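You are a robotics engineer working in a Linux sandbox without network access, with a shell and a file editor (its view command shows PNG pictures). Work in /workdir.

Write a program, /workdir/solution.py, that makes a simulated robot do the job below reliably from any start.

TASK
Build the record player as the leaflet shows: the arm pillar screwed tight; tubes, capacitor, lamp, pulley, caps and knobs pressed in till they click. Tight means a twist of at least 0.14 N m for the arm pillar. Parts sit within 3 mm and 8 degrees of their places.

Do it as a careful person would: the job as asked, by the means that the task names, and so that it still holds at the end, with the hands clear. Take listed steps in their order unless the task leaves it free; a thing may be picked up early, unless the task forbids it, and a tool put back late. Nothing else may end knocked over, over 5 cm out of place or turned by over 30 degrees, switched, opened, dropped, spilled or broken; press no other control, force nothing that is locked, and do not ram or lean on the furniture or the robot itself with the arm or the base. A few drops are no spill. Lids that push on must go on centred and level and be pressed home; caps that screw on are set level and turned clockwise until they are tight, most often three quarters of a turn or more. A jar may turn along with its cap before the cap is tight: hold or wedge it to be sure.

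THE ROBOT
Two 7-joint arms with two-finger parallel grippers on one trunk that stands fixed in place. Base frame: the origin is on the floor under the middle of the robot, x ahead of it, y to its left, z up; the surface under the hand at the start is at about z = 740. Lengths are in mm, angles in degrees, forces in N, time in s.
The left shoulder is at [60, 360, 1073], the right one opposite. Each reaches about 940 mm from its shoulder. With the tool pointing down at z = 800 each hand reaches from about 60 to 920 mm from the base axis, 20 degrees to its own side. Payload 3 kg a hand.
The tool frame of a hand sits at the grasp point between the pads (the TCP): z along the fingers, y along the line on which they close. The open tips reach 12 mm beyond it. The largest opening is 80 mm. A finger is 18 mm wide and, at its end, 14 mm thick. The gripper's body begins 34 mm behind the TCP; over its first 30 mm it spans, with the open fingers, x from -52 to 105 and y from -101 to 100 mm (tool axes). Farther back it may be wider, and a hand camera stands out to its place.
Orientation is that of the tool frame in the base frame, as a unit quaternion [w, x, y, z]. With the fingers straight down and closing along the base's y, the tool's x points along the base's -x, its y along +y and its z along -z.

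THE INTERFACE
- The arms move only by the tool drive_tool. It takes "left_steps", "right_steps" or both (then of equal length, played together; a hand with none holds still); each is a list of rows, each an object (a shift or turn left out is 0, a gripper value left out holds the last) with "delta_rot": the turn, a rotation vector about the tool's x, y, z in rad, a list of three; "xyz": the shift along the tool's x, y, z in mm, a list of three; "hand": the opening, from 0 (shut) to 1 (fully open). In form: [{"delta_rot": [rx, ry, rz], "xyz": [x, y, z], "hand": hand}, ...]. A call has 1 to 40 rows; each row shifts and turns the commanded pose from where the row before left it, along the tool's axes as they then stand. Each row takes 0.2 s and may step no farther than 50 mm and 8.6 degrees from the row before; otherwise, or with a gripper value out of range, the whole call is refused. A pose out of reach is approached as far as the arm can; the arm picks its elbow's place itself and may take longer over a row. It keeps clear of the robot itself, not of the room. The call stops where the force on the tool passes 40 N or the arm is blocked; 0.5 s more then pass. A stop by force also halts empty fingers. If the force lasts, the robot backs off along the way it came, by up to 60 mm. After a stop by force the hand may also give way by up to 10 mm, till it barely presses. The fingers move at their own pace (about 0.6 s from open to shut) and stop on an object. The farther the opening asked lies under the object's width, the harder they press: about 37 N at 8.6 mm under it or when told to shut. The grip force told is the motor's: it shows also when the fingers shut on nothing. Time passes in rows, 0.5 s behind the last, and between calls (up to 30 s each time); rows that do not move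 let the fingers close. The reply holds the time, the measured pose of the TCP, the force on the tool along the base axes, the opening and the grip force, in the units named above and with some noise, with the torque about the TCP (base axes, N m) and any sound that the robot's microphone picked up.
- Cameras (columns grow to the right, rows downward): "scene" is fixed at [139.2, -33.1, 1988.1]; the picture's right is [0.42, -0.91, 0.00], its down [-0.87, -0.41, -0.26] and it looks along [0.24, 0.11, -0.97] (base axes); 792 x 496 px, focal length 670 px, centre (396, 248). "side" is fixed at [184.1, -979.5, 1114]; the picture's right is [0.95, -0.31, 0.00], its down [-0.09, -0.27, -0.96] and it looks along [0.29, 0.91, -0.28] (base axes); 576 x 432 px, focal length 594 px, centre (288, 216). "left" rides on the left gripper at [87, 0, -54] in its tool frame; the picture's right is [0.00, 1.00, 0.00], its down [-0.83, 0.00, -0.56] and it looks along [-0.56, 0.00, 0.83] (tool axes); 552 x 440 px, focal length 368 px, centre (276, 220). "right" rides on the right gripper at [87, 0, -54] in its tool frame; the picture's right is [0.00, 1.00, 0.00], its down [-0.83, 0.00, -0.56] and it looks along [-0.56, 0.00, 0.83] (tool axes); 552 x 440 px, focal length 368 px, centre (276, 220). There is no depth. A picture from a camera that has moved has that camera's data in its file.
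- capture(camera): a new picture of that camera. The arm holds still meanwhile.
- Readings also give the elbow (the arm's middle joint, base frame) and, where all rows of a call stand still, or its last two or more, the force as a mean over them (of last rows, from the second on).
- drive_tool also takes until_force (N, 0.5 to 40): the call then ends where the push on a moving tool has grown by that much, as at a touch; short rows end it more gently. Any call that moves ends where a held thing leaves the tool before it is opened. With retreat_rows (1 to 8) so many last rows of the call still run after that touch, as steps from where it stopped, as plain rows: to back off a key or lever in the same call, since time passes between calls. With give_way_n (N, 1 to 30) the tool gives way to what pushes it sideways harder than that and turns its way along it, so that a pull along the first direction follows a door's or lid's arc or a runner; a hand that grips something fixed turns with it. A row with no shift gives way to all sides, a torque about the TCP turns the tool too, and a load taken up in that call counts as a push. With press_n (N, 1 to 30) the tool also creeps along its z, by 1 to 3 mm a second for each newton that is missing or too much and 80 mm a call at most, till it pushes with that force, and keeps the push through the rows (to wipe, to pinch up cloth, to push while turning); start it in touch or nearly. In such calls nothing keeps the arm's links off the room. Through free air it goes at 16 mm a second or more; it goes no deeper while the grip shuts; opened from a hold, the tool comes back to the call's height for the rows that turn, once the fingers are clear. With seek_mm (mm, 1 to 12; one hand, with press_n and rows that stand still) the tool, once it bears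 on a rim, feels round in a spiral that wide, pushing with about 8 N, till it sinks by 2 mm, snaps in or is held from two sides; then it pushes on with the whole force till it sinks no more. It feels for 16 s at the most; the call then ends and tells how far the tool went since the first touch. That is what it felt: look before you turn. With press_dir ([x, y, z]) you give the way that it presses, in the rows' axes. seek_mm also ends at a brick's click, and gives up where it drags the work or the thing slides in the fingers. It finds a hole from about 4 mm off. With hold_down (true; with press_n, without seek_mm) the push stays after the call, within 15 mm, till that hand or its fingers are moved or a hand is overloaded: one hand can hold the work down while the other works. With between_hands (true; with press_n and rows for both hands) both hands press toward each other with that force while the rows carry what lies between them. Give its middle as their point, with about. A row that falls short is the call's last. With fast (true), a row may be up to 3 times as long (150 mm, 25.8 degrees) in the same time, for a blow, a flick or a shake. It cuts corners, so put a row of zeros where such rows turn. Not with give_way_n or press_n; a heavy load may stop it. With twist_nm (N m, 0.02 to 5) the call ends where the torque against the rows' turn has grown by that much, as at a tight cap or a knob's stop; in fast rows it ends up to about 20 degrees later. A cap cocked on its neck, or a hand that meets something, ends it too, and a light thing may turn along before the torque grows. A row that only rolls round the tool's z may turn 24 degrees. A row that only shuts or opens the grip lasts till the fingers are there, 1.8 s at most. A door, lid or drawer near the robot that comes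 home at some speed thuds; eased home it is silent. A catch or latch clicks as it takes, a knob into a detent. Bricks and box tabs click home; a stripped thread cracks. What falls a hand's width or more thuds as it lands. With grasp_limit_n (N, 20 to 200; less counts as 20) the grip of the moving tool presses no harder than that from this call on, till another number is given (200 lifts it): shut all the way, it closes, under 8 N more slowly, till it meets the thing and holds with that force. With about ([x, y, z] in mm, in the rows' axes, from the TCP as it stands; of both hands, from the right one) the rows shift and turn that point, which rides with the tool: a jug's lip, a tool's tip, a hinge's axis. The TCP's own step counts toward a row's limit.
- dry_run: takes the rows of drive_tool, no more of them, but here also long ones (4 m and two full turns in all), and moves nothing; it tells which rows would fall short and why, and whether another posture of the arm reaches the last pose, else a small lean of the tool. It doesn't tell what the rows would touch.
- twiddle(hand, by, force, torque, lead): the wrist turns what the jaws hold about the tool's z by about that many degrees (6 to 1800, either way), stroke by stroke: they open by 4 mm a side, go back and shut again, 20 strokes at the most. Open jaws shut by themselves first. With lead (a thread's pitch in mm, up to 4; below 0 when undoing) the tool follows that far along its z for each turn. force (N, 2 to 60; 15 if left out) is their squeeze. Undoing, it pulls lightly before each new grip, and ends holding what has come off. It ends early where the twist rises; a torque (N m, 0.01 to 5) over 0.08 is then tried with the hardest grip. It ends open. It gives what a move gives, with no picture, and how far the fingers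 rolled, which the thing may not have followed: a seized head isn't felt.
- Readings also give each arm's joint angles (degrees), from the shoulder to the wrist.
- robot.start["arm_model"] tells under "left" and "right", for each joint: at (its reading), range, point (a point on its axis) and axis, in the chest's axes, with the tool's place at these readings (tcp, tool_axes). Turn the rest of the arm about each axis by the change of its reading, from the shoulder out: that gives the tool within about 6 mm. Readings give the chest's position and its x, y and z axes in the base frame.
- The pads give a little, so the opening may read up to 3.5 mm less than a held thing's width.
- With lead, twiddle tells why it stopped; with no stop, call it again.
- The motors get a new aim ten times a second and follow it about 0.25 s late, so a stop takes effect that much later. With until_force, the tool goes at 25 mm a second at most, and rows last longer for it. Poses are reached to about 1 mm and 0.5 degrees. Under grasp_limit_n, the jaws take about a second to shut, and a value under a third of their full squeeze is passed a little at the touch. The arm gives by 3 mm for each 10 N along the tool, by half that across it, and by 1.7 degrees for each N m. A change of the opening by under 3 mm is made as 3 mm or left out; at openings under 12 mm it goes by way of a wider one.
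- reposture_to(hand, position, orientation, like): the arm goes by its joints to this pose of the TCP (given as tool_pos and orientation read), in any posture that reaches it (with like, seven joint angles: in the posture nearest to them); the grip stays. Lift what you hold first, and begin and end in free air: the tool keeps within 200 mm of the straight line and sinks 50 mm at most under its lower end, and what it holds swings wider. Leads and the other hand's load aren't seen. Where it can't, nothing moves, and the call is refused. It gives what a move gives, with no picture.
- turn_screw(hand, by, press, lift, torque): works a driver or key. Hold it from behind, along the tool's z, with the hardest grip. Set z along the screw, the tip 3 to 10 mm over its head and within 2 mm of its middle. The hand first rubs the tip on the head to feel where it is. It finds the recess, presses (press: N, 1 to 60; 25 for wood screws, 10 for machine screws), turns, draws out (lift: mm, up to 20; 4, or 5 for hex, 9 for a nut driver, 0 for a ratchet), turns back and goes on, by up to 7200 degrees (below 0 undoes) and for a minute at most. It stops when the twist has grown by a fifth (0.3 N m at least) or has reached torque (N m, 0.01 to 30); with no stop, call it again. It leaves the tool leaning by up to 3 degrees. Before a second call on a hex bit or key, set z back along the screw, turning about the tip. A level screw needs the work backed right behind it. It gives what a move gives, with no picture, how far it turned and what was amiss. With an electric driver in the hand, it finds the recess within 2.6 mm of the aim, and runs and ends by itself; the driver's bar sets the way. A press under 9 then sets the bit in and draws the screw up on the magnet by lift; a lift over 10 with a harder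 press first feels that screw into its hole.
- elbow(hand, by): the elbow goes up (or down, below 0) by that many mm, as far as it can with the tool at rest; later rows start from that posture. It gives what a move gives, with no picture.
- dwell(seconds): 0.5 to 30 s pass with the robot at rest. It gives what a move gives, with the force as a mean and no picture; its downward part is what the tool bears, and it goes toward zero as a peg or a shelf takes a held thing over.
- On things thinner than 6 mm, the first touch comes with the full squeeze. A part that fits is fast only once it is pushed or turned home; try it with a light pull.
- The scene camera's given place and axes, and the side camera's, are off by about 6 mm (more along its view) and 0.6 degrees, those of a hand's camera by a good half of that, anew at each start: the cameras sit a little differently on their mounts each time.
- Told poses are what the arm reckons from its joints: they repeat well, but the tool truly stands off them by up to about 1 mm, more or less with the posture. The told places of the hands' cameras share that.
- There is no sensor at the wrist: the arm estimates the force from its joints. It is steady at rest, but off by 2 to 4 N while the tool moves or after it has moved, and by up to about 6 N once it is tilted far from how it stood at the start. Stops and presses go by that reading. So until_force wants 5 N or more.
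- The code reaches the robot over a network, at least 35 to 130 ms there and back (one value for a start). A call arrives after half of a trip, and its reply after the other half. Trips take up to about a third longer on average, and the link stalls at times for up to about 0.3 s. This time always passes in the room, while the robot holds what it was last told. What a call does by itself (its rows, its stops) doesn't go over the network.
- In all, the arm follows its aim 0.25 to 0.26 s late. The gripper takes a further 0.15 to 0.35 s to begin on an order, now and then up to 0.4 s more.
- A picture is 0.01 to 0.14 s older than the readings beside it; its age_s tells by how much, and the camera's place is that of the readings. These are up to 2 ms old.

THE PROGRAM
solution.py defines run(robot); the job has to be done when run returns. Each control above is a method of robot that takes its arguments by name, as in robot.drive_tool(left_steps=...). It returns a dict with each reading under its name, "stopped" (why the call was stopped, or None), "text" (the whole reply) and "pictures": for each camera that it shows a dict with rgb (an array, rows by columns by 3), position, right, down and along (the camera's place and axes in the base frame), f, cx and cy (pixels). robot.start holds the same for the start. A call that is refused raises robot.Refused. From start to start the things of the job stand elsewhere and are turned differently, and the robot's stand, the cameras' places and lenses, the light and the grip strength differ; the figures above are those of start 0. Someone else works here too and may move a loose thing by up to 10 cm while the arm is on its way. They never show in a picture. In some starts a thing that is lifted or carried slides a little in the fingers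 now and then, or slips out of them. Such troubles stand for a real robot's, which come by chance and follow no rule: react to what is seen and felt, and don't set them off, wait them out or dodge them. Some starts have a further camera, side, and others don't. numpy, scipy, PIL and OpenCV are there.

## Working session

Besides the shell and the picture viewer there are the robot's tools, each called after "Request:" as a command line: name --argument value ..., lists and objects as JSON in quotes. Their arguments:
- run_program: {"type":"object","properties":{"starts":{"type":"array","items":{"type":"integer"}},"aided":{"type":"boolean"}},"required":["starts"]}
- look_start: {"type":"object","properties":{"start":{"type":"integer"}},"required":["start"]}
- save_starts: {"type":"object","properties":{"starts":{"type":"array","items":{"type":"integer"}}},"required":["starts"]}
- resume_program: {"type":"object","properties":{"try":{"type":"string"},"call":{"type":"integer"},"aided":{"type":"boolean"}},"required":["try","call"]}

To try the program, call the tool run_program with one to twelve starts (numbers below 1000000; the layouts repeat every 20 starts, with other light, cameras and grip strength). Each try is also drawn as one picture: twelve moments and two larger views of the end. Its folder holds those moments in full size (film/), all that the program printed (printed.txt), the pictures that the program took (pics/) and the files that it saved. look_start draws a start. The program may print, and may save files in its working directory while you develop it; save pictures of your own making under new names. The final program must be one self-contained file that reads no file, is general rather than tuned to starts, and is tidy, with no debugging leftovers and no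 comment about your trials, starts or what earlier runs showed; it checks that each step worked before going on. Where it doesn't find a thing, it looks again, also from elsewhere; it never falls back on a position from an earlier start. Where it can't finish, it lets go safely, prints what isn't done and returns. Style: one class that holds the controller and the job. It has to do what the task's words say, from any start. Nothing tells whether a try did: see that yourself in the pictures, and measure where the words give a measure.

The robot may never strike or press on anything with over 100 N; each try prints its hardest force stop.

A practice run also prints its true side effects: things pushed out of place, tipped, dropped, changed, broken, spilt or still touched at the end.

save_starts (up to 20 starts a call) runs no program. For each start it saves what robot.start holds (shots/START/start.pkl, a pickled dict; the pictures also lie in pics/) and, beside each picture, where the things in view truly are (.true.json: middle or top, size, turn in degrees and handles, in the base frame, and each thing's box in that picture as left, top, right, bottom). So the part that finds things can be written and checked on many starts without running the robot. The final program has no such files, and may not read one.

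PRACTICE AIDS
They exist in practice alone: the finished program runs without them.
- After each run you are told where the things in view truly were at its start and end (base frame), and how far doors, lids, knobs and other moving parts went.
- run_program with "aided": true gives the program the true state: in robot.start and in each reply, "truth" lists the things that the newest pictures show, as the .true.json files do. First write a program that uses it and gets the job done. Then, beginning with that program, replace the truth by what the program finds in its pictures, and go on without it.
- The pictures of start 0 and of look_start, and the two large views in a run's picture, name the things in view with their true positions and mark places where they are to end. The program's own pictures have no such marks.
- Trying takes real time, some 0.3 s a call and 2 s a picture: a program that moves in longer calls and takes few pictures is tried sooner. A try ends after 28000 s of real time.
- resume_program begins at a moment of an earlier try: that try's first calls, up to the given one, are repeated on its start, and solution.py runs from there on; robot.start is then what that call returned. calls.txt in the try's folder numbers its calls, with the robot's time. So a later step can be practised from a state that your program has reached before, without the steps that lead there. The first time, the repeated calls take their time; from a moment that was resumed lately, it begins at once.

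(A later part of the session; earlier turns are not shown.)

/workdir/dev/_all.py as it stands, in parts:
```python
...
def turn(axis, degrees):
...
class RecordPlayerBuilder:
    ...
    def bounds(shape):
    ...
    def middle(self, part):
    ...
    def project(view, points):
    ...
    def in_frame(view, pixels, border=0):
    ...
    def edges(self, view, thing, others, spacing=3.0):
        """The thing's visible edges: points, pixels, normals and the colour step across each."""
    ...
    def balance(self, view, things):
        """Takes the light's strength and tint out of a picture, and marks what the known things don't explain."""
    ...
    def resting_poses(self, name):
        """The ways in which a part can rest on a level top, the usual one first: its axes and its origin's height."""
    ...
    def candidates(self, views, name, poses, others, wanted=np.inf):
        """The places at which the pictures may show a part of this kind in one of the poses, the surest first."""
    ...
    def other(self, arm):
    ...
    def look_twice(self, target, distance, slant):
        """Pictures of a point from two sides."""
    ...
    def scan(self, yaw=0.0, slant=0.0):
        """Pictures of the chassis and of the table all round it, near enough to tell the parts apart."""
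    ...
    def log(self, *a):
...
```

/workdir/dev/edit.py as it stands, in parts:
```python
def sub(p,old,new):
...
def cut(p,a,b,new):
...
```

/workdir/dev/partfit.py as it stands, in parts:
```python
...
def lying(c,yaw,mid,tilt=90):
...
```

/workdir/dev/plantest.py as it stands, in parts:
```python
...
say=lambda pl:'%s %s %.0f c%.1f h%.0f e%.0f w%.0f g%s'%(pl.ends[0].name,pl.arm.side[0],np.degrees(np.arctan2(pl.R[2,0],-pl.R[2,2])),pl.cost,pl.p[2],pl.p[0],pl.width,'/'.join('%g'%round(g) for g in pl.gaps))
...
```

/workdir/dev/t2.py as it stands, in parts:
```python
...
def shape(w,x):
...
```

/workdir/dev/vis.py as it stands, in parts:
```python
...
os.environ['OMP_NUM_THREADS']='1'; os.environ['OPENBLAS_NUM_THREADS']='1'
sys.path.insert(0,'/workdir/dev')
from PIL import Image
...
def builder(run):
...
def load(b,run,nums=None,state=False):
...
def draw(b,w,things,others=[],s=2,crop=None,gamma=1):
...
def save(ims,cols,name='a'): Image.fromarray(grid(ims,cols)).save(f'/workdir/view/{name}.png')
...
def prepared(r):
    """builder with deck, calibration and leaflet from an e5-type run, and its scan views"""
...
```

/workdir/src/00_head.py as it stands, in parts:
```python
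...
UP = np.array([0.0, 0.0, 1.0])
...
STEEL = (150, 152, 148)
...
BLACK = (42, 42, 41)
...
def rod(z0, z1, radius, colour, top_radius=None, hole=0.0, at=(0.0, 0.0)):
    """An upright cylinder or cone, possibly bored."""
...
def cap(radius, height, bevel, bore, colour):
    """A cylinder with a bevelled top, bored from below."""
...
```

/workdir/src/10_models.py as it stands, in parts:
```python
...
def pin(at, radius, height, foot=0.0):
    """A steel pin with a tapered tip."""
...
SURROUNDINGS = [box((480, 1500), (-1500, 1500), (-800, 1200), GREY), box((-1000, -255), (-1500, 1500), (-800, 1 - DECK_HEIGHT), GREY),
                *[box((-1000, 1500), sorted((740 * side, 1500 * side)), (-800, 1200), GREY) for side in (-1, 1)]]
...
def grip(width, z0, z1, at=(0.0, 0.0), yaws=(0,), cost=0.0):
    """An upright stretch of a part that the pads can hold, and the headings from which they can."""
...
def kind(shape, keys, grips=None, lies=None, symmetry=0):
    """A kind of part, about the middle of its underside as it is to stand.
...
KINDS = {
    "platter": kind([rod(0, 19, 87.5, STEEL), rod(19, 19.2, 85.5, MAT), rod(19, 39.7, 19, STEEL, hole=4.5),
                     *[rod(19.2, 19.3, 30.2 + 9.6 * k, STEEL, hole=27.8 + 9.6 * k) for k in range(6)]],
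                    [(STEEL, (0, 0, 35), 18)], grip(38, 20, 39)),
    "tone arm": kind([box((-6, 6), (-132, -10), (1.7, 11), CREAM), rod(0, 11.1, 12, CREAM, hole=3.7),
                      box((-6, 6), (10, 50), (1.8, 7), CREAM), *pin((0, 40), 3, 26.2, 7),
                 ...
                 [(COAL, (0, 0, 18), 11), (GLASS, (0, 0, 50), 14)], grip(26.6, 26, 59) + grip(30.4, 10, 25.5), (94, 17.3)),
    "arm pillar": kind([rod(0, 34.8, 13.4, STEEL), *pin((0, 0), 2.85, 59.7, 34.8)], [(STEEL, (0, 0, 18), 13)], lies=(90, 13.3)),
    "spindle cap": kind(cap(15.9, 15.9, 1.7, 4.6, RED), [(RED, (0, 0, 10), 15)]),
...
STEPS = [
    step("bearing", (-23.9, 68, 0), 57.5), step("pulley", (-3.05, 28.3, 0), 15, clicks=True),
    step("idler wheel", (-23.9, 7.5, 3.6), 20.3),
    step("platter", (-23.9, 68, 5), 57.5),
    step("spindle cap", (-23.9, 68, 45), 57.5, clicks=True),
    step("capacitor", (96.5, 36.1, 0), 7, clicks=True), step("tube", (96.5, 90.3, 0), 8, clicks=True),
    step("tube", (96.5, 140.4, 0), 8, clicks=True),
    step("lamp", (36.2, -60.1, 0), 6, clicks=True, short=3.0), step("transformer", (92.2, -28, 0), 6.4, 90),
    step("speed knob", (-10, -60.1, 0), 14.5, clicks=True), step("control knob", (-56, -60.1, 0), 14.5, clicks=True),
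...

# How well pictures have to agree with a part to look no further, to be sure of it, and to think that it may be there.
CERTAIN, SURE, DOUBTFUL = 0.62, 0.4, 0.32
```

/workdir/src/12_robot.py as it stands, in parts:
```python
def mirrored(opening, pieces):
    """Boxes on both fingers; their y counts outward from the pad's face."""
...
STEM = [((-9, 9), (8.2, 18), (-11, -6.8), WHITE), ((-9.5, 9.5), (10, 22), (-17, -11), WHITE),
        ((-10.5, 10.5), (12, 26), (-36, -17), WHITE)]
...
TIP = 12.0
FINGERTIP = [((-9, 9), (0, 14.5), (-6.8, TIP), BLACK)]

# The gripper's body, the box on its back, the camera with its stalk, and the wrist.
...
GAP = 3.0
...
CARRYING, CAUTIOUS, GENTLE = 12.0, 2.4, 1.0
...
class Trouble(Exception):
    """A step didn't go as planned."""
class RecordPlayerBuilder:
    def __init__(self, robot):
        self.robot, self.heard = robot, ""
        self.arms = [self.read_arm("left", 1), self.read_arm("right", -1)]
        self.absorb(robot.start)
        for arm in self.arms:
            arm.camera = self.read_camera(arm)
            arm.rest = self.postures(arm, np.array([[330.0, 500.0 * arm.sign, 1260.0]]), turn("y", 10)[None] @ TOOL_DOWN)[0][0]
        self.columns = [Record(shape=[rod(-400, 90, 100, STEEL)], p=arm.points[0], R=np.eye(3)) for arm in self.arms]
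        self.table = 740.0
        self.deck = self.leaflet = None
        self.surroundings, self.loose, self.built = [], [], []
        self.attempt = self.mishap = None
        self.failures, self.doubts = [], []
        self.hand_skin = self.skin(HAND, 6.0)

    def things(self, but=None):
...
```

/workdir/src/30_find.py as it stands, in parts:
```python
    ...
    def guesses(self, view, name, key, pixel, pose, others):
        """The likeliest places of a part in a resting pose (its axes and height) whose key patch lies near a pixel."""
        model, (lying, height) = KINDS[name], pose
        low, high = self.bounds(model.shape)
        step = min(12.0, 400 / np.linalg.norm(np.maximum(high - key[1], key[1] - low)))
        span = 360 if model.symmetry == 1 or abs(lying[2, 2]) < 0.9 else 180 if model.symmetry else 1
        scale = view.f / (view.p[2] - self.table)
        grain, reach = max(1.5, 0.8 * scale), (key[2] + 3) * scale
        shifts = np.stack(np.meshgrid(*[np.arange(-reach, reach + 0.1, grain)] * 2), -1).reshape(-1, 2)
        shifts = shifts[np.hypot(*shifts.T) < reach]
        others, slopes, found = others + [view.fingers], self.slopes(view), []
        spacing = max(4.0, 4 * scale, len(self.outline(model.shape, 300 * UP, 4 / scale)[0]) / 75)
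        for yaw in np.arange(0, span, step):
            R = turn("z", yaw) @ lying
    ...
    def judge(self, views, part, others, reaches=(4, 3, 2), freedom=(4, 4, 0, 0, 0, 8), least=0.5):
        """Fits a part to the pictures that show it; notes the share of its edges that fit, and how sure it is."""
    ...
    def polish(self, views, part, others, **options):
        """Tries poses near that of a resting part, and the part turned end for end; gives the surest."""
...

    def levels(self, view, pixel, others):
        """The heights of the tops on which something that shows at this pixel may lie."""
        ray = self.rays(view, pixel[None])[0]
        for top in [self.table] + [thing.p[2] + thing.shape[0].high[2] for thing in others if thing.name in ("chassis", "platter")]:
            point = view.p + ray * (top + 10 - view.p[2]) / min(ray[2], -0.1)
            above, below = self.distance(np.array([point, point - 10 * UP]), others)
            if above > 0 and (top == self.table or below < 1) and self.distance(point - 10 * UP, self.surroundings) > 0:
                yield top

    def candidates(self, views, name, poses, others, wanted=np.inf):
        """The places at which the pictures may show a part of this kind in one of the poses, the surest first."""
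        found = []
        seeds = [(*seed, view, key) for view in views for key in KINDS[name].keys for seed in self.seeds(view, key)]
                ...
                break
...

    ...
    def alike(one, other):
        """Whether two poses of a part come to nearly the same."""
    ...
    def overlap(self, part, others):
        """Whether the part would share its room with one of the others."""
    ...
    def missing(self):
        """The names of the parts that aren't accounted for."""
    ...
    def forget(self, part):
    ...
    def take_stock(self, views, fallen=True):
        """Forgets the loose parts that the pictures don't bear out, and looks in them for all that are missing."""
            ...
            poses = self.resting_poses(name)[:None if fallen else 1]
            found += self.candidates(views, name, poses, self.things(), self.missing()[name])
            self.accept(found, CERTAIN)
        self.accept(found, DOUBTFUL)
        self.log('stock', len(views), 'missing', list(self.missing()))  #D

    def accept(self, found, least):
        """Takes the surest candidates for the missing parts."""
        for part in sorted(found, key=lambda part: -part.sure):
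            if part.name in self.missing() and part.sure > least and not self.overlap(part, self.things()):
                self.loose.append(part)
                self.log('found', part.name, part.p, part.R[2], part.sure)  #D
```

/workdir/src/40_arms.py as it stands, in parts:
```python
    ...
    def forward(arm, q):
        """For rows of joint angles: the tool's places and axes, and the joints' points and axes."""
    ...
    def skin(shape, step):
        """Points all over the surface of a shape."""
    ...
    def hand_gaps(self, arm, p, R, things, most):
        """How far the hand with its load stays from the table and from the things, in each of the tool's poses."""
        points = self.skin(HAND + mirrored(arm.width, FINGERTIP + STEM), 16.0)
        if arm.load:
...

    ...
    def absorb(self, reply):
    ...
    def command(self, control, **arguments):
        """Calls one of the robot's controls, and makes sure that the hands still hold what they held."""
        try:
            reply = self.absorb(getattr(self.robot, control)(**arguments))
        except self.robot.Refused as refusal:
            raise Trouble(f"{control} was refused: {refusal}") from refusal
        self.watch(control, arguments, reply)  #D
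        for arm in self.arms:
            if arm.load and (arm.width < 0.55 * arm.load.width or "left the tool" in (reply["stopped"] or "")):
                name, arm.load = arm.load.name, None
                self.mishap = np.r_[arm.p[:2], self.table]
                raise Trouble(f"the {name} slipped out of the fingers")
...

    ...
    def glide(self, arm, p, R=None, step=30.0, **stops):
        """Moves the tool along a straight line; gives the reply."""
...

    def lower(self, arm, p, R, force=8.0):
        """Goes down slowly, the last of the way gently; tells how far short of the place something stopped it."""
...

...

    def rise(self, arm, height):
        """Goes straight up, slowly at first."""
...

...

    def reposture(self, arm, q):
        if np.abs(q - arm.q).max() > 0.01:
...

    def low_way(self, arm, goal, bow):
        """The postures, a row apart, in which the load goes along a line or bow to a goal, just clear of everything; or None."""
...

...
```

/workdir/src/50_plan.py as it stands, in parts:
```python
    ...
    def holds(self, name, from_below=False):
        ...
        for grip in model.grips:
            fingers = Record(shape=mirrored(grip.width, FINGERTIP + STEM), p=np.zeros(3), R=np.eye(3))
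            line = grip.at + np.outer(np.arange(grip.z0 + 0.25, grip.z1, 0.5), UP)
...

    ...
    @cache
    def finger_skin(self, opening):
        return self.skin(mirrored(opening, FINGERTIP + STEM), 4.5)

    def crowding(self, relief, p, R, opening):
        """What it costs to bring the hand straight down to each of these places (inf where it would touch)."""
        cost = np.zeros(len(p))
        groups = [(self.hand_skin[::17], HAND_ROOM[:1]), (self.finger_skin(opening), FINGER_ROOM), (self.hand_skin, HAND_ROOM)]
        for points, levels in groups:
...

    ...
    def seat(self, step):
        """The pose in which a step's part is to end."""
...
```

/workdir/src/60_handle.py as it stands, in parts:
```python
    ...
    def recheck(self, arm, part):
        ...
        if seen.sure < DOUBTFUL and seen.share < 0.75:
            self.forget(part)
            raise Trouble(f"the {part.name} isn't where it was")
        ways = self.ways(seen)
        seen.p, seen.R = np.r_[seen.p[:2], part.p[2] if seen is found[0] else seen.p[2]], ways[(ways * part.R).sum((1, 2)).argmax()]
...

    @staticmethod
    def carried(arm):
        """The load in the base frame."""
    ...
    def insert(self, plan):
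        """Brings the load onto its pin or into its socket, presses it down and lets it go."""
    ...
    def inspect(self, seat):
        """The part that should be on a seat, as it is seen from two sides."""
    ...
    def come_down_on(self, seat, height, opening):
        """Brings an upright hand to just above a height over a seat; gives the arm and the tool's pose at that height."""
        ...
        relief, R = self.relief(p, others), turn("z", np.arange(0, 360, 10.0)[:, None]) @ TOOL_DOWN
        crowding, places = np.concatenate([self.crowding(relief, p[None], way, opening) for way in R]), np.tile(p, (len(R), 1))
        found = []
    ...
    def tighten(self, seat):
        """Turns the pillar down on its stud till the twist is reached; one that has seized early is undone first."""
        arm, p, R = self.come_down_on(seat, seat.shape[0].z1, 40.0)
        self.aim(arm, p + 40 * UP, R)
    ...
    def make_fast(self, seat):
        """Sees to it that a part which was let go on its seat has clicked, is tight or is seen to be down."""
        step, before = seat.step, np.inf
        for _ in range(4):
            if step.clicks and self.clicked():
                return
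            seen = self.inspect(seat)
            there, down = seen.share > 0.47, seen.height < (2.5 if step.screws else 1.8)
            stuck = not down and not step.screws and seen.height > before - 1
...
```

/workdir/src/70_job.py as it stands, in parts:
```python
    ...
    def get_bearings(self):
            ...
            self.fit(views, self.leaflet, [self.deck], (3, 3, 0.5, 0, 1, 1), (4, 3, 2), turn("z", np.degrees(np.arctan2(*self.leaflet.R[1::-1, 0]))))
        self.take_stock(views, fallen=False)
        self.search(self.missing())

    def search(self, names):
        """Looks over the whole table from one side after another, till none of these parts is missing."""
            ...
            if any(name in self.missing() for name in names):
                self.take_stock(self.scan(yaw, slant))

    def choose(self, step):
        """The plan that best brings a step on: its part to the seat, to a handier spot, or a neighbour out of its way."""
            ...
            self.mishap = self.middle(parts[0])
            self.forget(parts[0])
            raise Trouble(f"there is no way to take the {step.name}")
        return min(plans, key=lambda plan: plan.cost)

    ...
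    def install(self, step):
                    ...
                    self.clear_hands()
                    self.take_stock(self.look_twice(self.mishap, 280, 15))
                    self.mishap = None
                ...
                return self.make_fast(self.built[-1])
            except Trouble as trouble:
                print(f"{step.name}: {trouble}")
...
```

```bash
cd /workdir && cat > dev/t.py <<'EOF'
import sys; sys.path.insert(0,'/workdir/dev')
from edit import *
# fingers swept from shut to open
sub('50_plan.py','''    def finger_skin(self, opening):
        return self.skin(mirrored(opening, FINGERTIP + STEM), 4.5)

    def crowding(self, relief, p, R, opening):
        """What it costs to bring the hand straight down to each of these places (inf where it would touch)."""''','''    def finger_skin(self, opening, stroke):
        return self.skin(mirrored(opening, fingertip(stroke) + STEM), 4.0)

    def crowding(self, relief, p, R, opening, stroke=GAP + 0.5):
        """What it costs to bring the hand straight down to each of these places and shut it by a stroke (inf where it would touch)."""''')
sub('50_plan.py','self.finger_skin(opening)','self.finger_skin(opening, stroke)')
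sub('60_handle.py','self.crowding(relief, p[None], way, opening)','self.crowding(relief, p[None], way, opening, 0.0)')
sub('12_robot.py','''FINGERTIP = [((-9, 9), (0, 14.5), (-6.8, TIP), BLACK)]
''','''

def fingertip(inward=0.0, around=0.0):
    """The room that a fingertip takes, with some more toward the other finger and round its edges."""
    return [((-9 - around, 9 + around), (-inward, 14.5), (-6.8 - around, TIP + around), BLACK)]

''')
sub('50_plan.py','mirrored(grip.width, FINGERTIP + STEM)','mirrored(grip.width, fingertip(around=2.0) + STEM)')
sub('40_arms.py','mirrored(arm.width, FINGERTIP + STEM)','mirrored(arm.width, fingertip() + STEM)')
sub('10_models.py','clicks=True, short=3.0)','clicks=True, short=3.5)')
# touch twice
cut('40_arms.py','    def lower(self','    def rise(self','''    def barred(self, arm, p, R, step, force):
        """Goes slowly toward a pose; tells whether something bars the way. One stop alone may be the joints' friction."""
        stops = []
        while self.glide(arm, p, R, step, until_force=force)["stopped"]:
            if stops and np.linalg.norm(arm.p - stops[-1]) < 1 or len(stops) > 2:
                return True
            self.log('   touch', arm.p - p, arm.force)  #D
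            stops.append(arm.p)
        return False

    def lower(self, arm, p, R, force=8.0):
        """Goes down slowly, the last of the way gently; tells how far short of the place something stopped it."""
        for height, step in ((5.0, CAUTIOUS), (0.0, GENTLE)):
            if arm.p[2] > p[2] + height and self.barred(arm, p + height * UP, R, step, force):
                return arm.p[2] - p[2]
        return 0.0

    def approach(self, arm, p, R):
        """Goes slowly to a place where nothing should be."""
        if self.barred(arm, p, R, CAUTIOUS, 10):
            raise Trouble("the hand met something on its way")

''')
# refusals
sub('40_arms.py','''        try:
            reply = self.absorb(getattr(self.robot, control)(**arguments))
        except self.robot.Refused as refusal:
            raise Trouble(f"{control} was refused: {refusal}") from refusal
''','''        reply = self.absorb(getattr(self.robot, control)(**arguments))
''')
sub('40_arms.py','self.mishap = np.r_[arm.p[:2], self.table]','self.mishap = arm.p - 20 * UP')
cut('40_arms.py','    def reposture(self','    def low_way(','''    def reposture(self, arm, q, halvings=2):
        """Goes to a posture by the joints; in shorter moves if the robot sees no way to do it in one."""
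        if np.abs(q - arm.q).max() < 0.01:
            return
        p, R = self.forward(arm, q[None])[:2]
        x, y, z, w = Rotation.from_matrix(R[0]).as_quat().tolist()
        try:
            reply = self.command("reposture_to", hand=arm.side, position=p[0].tolist(), orientation=[w, x, y, z],
                                 like=np.degrees(q).tolist())
        except self.robot.Refused:
            self.log('   refused', arm.side, np.degrees(arm.q), np.degrees(q), halvings)  #D
            if not halvings:
                raise
            self.reposture(arm, (arm.q + q) / 2, halvings - 1)
            return self.reposture(arm, q, halvings - 1)
        if reply["stopped"]:
            raise Trouble(f"the arm was stopped on its way: {reply['stopped']}")

''')
import re
s=open('/workdir/src/70_job.py').read().replace('except Trouble as trouble','except (Trouble, self.robot.Refused) as trouble'); open('/workdir/src/70_job.py','w').write(s)
# pillar
sub('60_handle.py','''        step, before = seat.step, np.inf
        for _ in range(4):''','''        step, before = seat.step, np.inf
        if step.screws and not seat.tight:
            self.tighten(seat)
        for _ in range(4):''')
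sub('60_handle.py','there, down = seen.share > 0.47,','there, down = seen.share > 0.47 or seat.tight,')
sub('60_handle.py','self.come_down_on(seat, seat.shape[0].z1, 40.0)','self.come_down_on(seat, seat.shape[1].z1, 40.0)')
sub('10_models.py','''kind([rod(0, 34.8, 13.4, STEEL), *pin((0, 0), 2.85, 59.7, 34.8)], [(STEEL, (0, 0, 18), 13)], lies=(90, 13.3)),''',
'''kind([*cap(13.4, 34.8, 1.5, 0, CHROME), rod(34.8, 34.9, 12.2, SILVER), *pin((0, 0), 2.85, 59.7, 34.9)],
                       [(STEEL, (0, 0, 18), 13)], lies=(90, 13.3)),''')
sub('00_head.py','GLASS = ','CHROME = (140, 141, 136)\nSILVER = (175, 177, 178)\nGLASS = ')
EOF
python dev/t.py; grep -n FINGERTIP src/*.py; cat > dev/pillartest.py <<'EOF'
from vis import *
out=[]
for r in sorted(glob.glob('runs/02[12]_start*')):
    L=[l for l in open(r+'/log.txt') if 'inspect arm pillar' in l]
    for l in L:
        n=int(l[1:].split()[0]); b=builder(r); b.log=lambda *a: None
        W=load(b,r,[n-1,n],True); k=W[0].d['built']; b.loose=b.loose[:len(b.loose)-k]; b.built=[]
        for st in STEPS[:k]: b.built.append(b.seat(st))
        b.look_twice=lambda *a: W; s=b.inspect(b.built[-1]); out.append((s.sure,s.share,s.height,s.aside,s.askew))
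o=np.array(out); print('seated share',np.sort(o[:,1]),'\nh',np.sort(o[:,2]),'aside',o[:,3].max(),'askew',o[:,4].max())
out=[]
for s in range(0,20,2):
    r=(glob.glob(f'runs/009_start{s}')+glob.glob(f'runs/010_start{s}'))[0]; b,W=prepared(r); L=pickle.load(open(r+'/loose.pkl','rb'))
    for p in L: p.shape=KINDS[p.name].shape
    p=[p for p in L if p.name=='arm pillar'][0]; b.loose=[q for q in L if q is not p]; b.surroundings=[]
    W=[w for w in W if b.in_frame(w,b.project(w,p.p),20)]
    for w in W: b.balance(w,b.things())
    c=b.candidates(W,'arm pillar',b.resting_poses('arm pillar')[:1],b.things()); out.append((c[0].sure,np.linalg.norm(c[0].p-p.p),c[1].sure if len(c)>1 else 0))
print(np.array(out).T)
EOF
timeout 500 python dev/pillartest.py
```

```text
seated share [0.56 0.63 0.66 0.66 0.66 0.68 0.69 0.71 0.71 0.72 0.77 0.79 0.79 0.79 0.8  0.85 0.85] 
h [1.   1.24 1.31 1.33 1.44 1.48 1.92 2.12 5.23 5.33 5.48 5.53 5.58 5.64 5.73 5.76 5.81] aside 0.9381606450859697 askew 1.0079969748515831
[[0.69 0.57 0.59 0.59 0.62 0.41 0.62 0.53 0.63 0.55]
 [0.55 1.39 0.65 0.7  1.22 0.74 0.28 0.66 0.42 0.43]
 [0.32 0.28 0.39 0.31 0.39 0.35 0.23 0.23 0.   0.36]]
```

```bash
cd /workdir && cat > dev/t.py <<'EOF'
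import sys; sys.path.insert(0,'/workdir/dev')
from edit import *
sub('10_models.py','''cap(13.4, 34.8, 1.5, 0, CHROME), rod(34.8, 34.9, 12.2, SILVER), *pin((0, 0), 2.85, 59.7, 34.9)''','''cap(13.4, 35.9, 1.8, 0, CHROME), rod(35.9, 36, 12.05, SILVER), *pin((0, 0), 2.85, 60, 36)''')
# leaning poses, ghosts, verification
sub('30_find.py','abs(lying[2, 2]) < 0.9 else 180','abs(lying[2, 2]) < 0.99 else 180')
sub('30_find.py','''    def levels(self, view''','''    @cache
    def leaning_poses(self, name):
        """Tilts all round, in which a fallen part may lie propped on something."""
        model, poses = KINDS[name], []
        points = self.skin(model.shape, np.ptp(self.bounds(model.shape)) / 10)
        for tilt in range(10, 180, 20):
            for heading in np.arange(0, 360 / model.symmetry if model.symmetry else 1, 22.5 / math.sin(math.radians(tilt))):
                R = turn("y", tilt) @ turn("z", heading)
                if np.ptp(points @ R[2]) < 95:
                    poses.append((R, -(points @ R[2]).min()))
        return poses

    def levels(self, view''')
cut('30_find.py','    def candidates(self','    @staticmethod\n    def alike','''    def candidates(self, views, name, poses, others, wanted, leaning=False):
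        """The places at which the pictures may show a part of this kind in one of the poses, the surest first."""
        found, freedom = [], (4, 4, 3, 6, 6, 8) if leaning else (4, 4, 0, 0, 0, 8)
        seeds = [(*seed, view, key) for view in views for key in KINDS[name].keys for seed in self.seeds(view, key)]
        for _, pixel, view, key in sorted(seeds, key=lambda seed: -seed[0])[:6 if leaning else 40]:
            certain = [part for part in found if part.sure > CERTAIN]
            if len(certain) >= wanted:
                break
            for pose in [(R, top + height) for top in self.levels(view, pixel, others + certain) for R, height in poses]:
                for part in self.guesses(view, name, key, pixel, pose, others):
                    if not any(self.alike(part, old) for old in found) and not self.overlap(part, certain):
                        found.append(self.judge(views, part, others, freedom=freedom))
        best = []
        for part in sorted(found, key=lambda part: -part.sure):
            rivals = [other for other in best if other.R[2] @ part.R[2] > 0.95]
            if len(best) < 3 + min(len(poses), 5) and part.sure > SURE / 2 and not self.overlap(part, rivals):
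                best.append(self.polish(views, part, others, freedom=freedom))
        for part in best:
            part.sure *= 0.82 if leaning else 1.0 if part.R[2] @ poses[0][0][2] > 0.95 else 0.92
        return sorted(best, key=lambda part: -part.sure)

''')
sub('30_find.py','''            found += self.candidates(views, name, poses, self.things(), self.missing()[name])
            self.accept(found, CERTAIN)
''','''            found += self.candidates(views, name, poses, self.things(), self.missing()[name])
            self.accept(found, CERTAIN)
            if fallen and name in self.missing():
                found += self.candidates(views, name, self.leaning_poses(name), self.things(), 1, leaning=True)
''')
sub('30_find.py','''            if part.name in self.missing() and part.sure > least and not self.overlap(part, self.things()):
''','''            bar = CLEAR if self.overlap(part, [ghost for ghost in self.ghosts if ghost.name == part.name]) else 0.0
            if part.name in self.missing() and part.sure > max(least, bar) and not self.overlap(part, self.things()):
''')
sub('30_find.py','''"""Takes the surest candidates for the missing parts."""''','''"""Takes the surest candidates for the missing parts; where one has proved false before, only a clear one."""''')
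sub('10_models.py','''# How well pictures have to agree with a part to look no further, to be sure of it, and to think that it may be there.
CERTAIN, SURE, DOUBTFUL = 0.62, 0.4, 0.32''','''# How well pictures agree with a part: enough to try no other place or pose, to need no closer look,
# to go on believing in it, and to think that it may be there.
CERTAIN, CLEAR, SURE, DOUBTFUL = 0.62, 0.5, 0.4, 0.32''')
sub('12_robot.py','self.surroundings, self.loose, self.built = [], [], []','self.surroundings, self.loose, self.built, self.ghosts = [], [], [], []')
sub('60_handle.py','''            self.forget(part)
            raise Trouble(f"the fingers didn't close''','''            self.forget(part)
            self.ghosts.append(part)
            raise Trouble(f"the fingers didn't close''')
sub('70_job.py','''            self.forget(parts[0])
''','''            self.forget(parts[0])
            self.ghosts.append(parts[0])
''')
sub('70_job.py','''        self.take_stock(views, fallen=False)
        self.search(self.missing())
''','''        self.examine(views, fallen=False)
        self.search(self.missing())

    def examine(self, views, fallen=True):
        """Takes stock by these pictures, and looks more closely at what they newly show but not clearly."""
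        known = list(self.loose)
        self.take_stock(views, fallen)
        for part in [part for part in self.loose if all(part is not old for old in known) and part.sure < CLEAR]:
            closer = self.look_twice(self.middle(part), 220, 15)
            if closer:
                self.forget(part)
                self.take_stock(closer, fallen)
''')
sub('70_job.py','self.take_stock(self.scan(yaw, slant))','self.examine(self.scan(yaw, slant))')
sub('70_job.py','self.take_stock(self.look_twice(self.mishap, 280, 15))','self.examine(self.look_twice(self.mishap, 280, 15))')
EOF
python dev/t.py; cat > dev/t.py <<'EOF'
from vis import *
r='runs/022_start7'; b=builder(r); b.log=print
W=load(b,r,[107,108],True); k=W[0].d['built']; b.loose=b.loose[:len(b.loose)-k]; b.built=[]
for st in STEPS[:k]: b.built.append(b.seat(st))
b.surroundings=[Record(shape=SURROUNDINGS,p=b.deck.p,R=b.deck.R)]
print(b.missing(),{n:len(b.leaning_poses(n)) for n in KINDS}); t0=time.time(); b.take_stock(W); print(time.time()-t0)
p=b.loose[-1]; print(p.name,b.middle(p),p.terms)
save([draw(b,w,[p],[b.deck],3,400) for w in W],2)
for a in b.arms: a.q=a.rest
from plantest import say
t0=time.time(); print(say(b.choose(STEPS[k])),time.time()-t0)
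EOF
timeout 500 python dev/t.py & ALL=0 timeout 500 python dev/pillartest.py; wait
```

```text
seated share [0.56 0.62 0.67 0.68 0.68 0.7  0.71 0.71 0.73 0.75 0.79 0.79 0.79 0.8  0.81 0.85 0.85] 
h [0.28 0.36 0.39 0.42 0.59 0.7  1.04 1.27 4.34 4.51 4.64 4.68 4.68 4.72 4.76 4.83 4.84] aside 0.8987245686827332 askew 1.4901950482036515
Counter({'transformer': 1}) {'platter': 2, 'tone arm': 32, 'transformer': 50, 'capacitor': 9, 'idler wheel': 9, 'tube': 9, 'arm pillar': 9, 'spindle cap': 9, 'speed knob': 9, 'control knob': 9, 'bearing': 9, 'pivot cap': 9, 'pulley': 9, 'lamp': 9, 'arm rest': 50, 'counterweight': 9}
found transformer [ 454.61 -255.45  779.12] [-0.36  0.65 -0.67] 0.363303463356595
stock 2 missing []
98.72641944885254
transformer [ 449.82 -269.39  765.97] (0.5481486437807898, np.float64(0.7065190780985137), np.float64(0.9246785638224609), 1)
arm pillar l 70 c12.2 h40 e7 w27 g8/8 140.783700466156Traceback (most recent call last):
  File "/workdir/dev/pillartest.py", line 18, in <module>
    c=b.candidates(W,'arm pillar',b.resting_poses('arm pillar')[:1],b.things()); out.append((c[0].sure,np.linalg.norm(c[0].p-p.p),c[1].sure if len(c)>1 else 0))
TypeError: RecordPlayerBuilder.candidates() missing 1 required positional argument: 'wanted'
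```

```bash
cd /workdir; wc -l src/*.py; ls dev runs | head -120
```

```text
    89 src/00_head.py
   114 src/10_models.py
    75 src/12_robot.py
   206 src/20_vision.py
   294 src/30_find.py
   346 src/40_arms.py
   138 src/45_look.py
   228 src/50_plan.py
   266 src/60_handle.py
   114 src/70_job.py
     4 src/99_run.py
  1874 total
dev:
_all.py
base.py
build.py
carrytest.py
colours.py
crops.py
deckfit.py
e1.py
e2.py
e3.py
e4.py
e5.py
e6.py
e7.py
e8.py
e9.py
edit.py
fast.py
findtest.py
geo.py
hand.py
hooks.py
inhand.py
inspecttest.py
kin.py
montage.py
noway.py
partcrops.py
partfit.py
pillartest.py
plantest.py
rechecktest.py
rect.py
shapefit.py
show.py
slides.py
slidetest.py
src_v1
t.py
t10.py
t2.py
truths.pkl
vis.py
why.py

runs:
002_start0
003_start0
004_start0
005_start0
006_start0
006_start1
006_start2
006_start3
006_start4
006_start5
006_start6
006_start7
006_start8
006_start9
007_start0
008_start0
008_start1
008_start10
008_start2
008_start3
008_start4
008_start5
008_start6
008_start7
008_start8
008_start9
009_start0
009_start1
009_start2
009_start3
009_start4
009_start5
009_start6
009_start7
009_start8
009_start9
010_start10
010_start11
010_start12
010_start13
010_start14
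010_start15
010_start16
010_start17
010_start18
010_start19
011_start2
012_start2
013_start7
014_start10
014_start7
014_start8
015_start10
016_start10
017_start10
018_start15
018_start16
018_start7
018_start8
019_start8
020_start0
020_start1
020_start11
020_start12
020_start2
020_start3
020_start4
020_start5
020_start6
020_start7
020_start8
020_start9
021_start0
```

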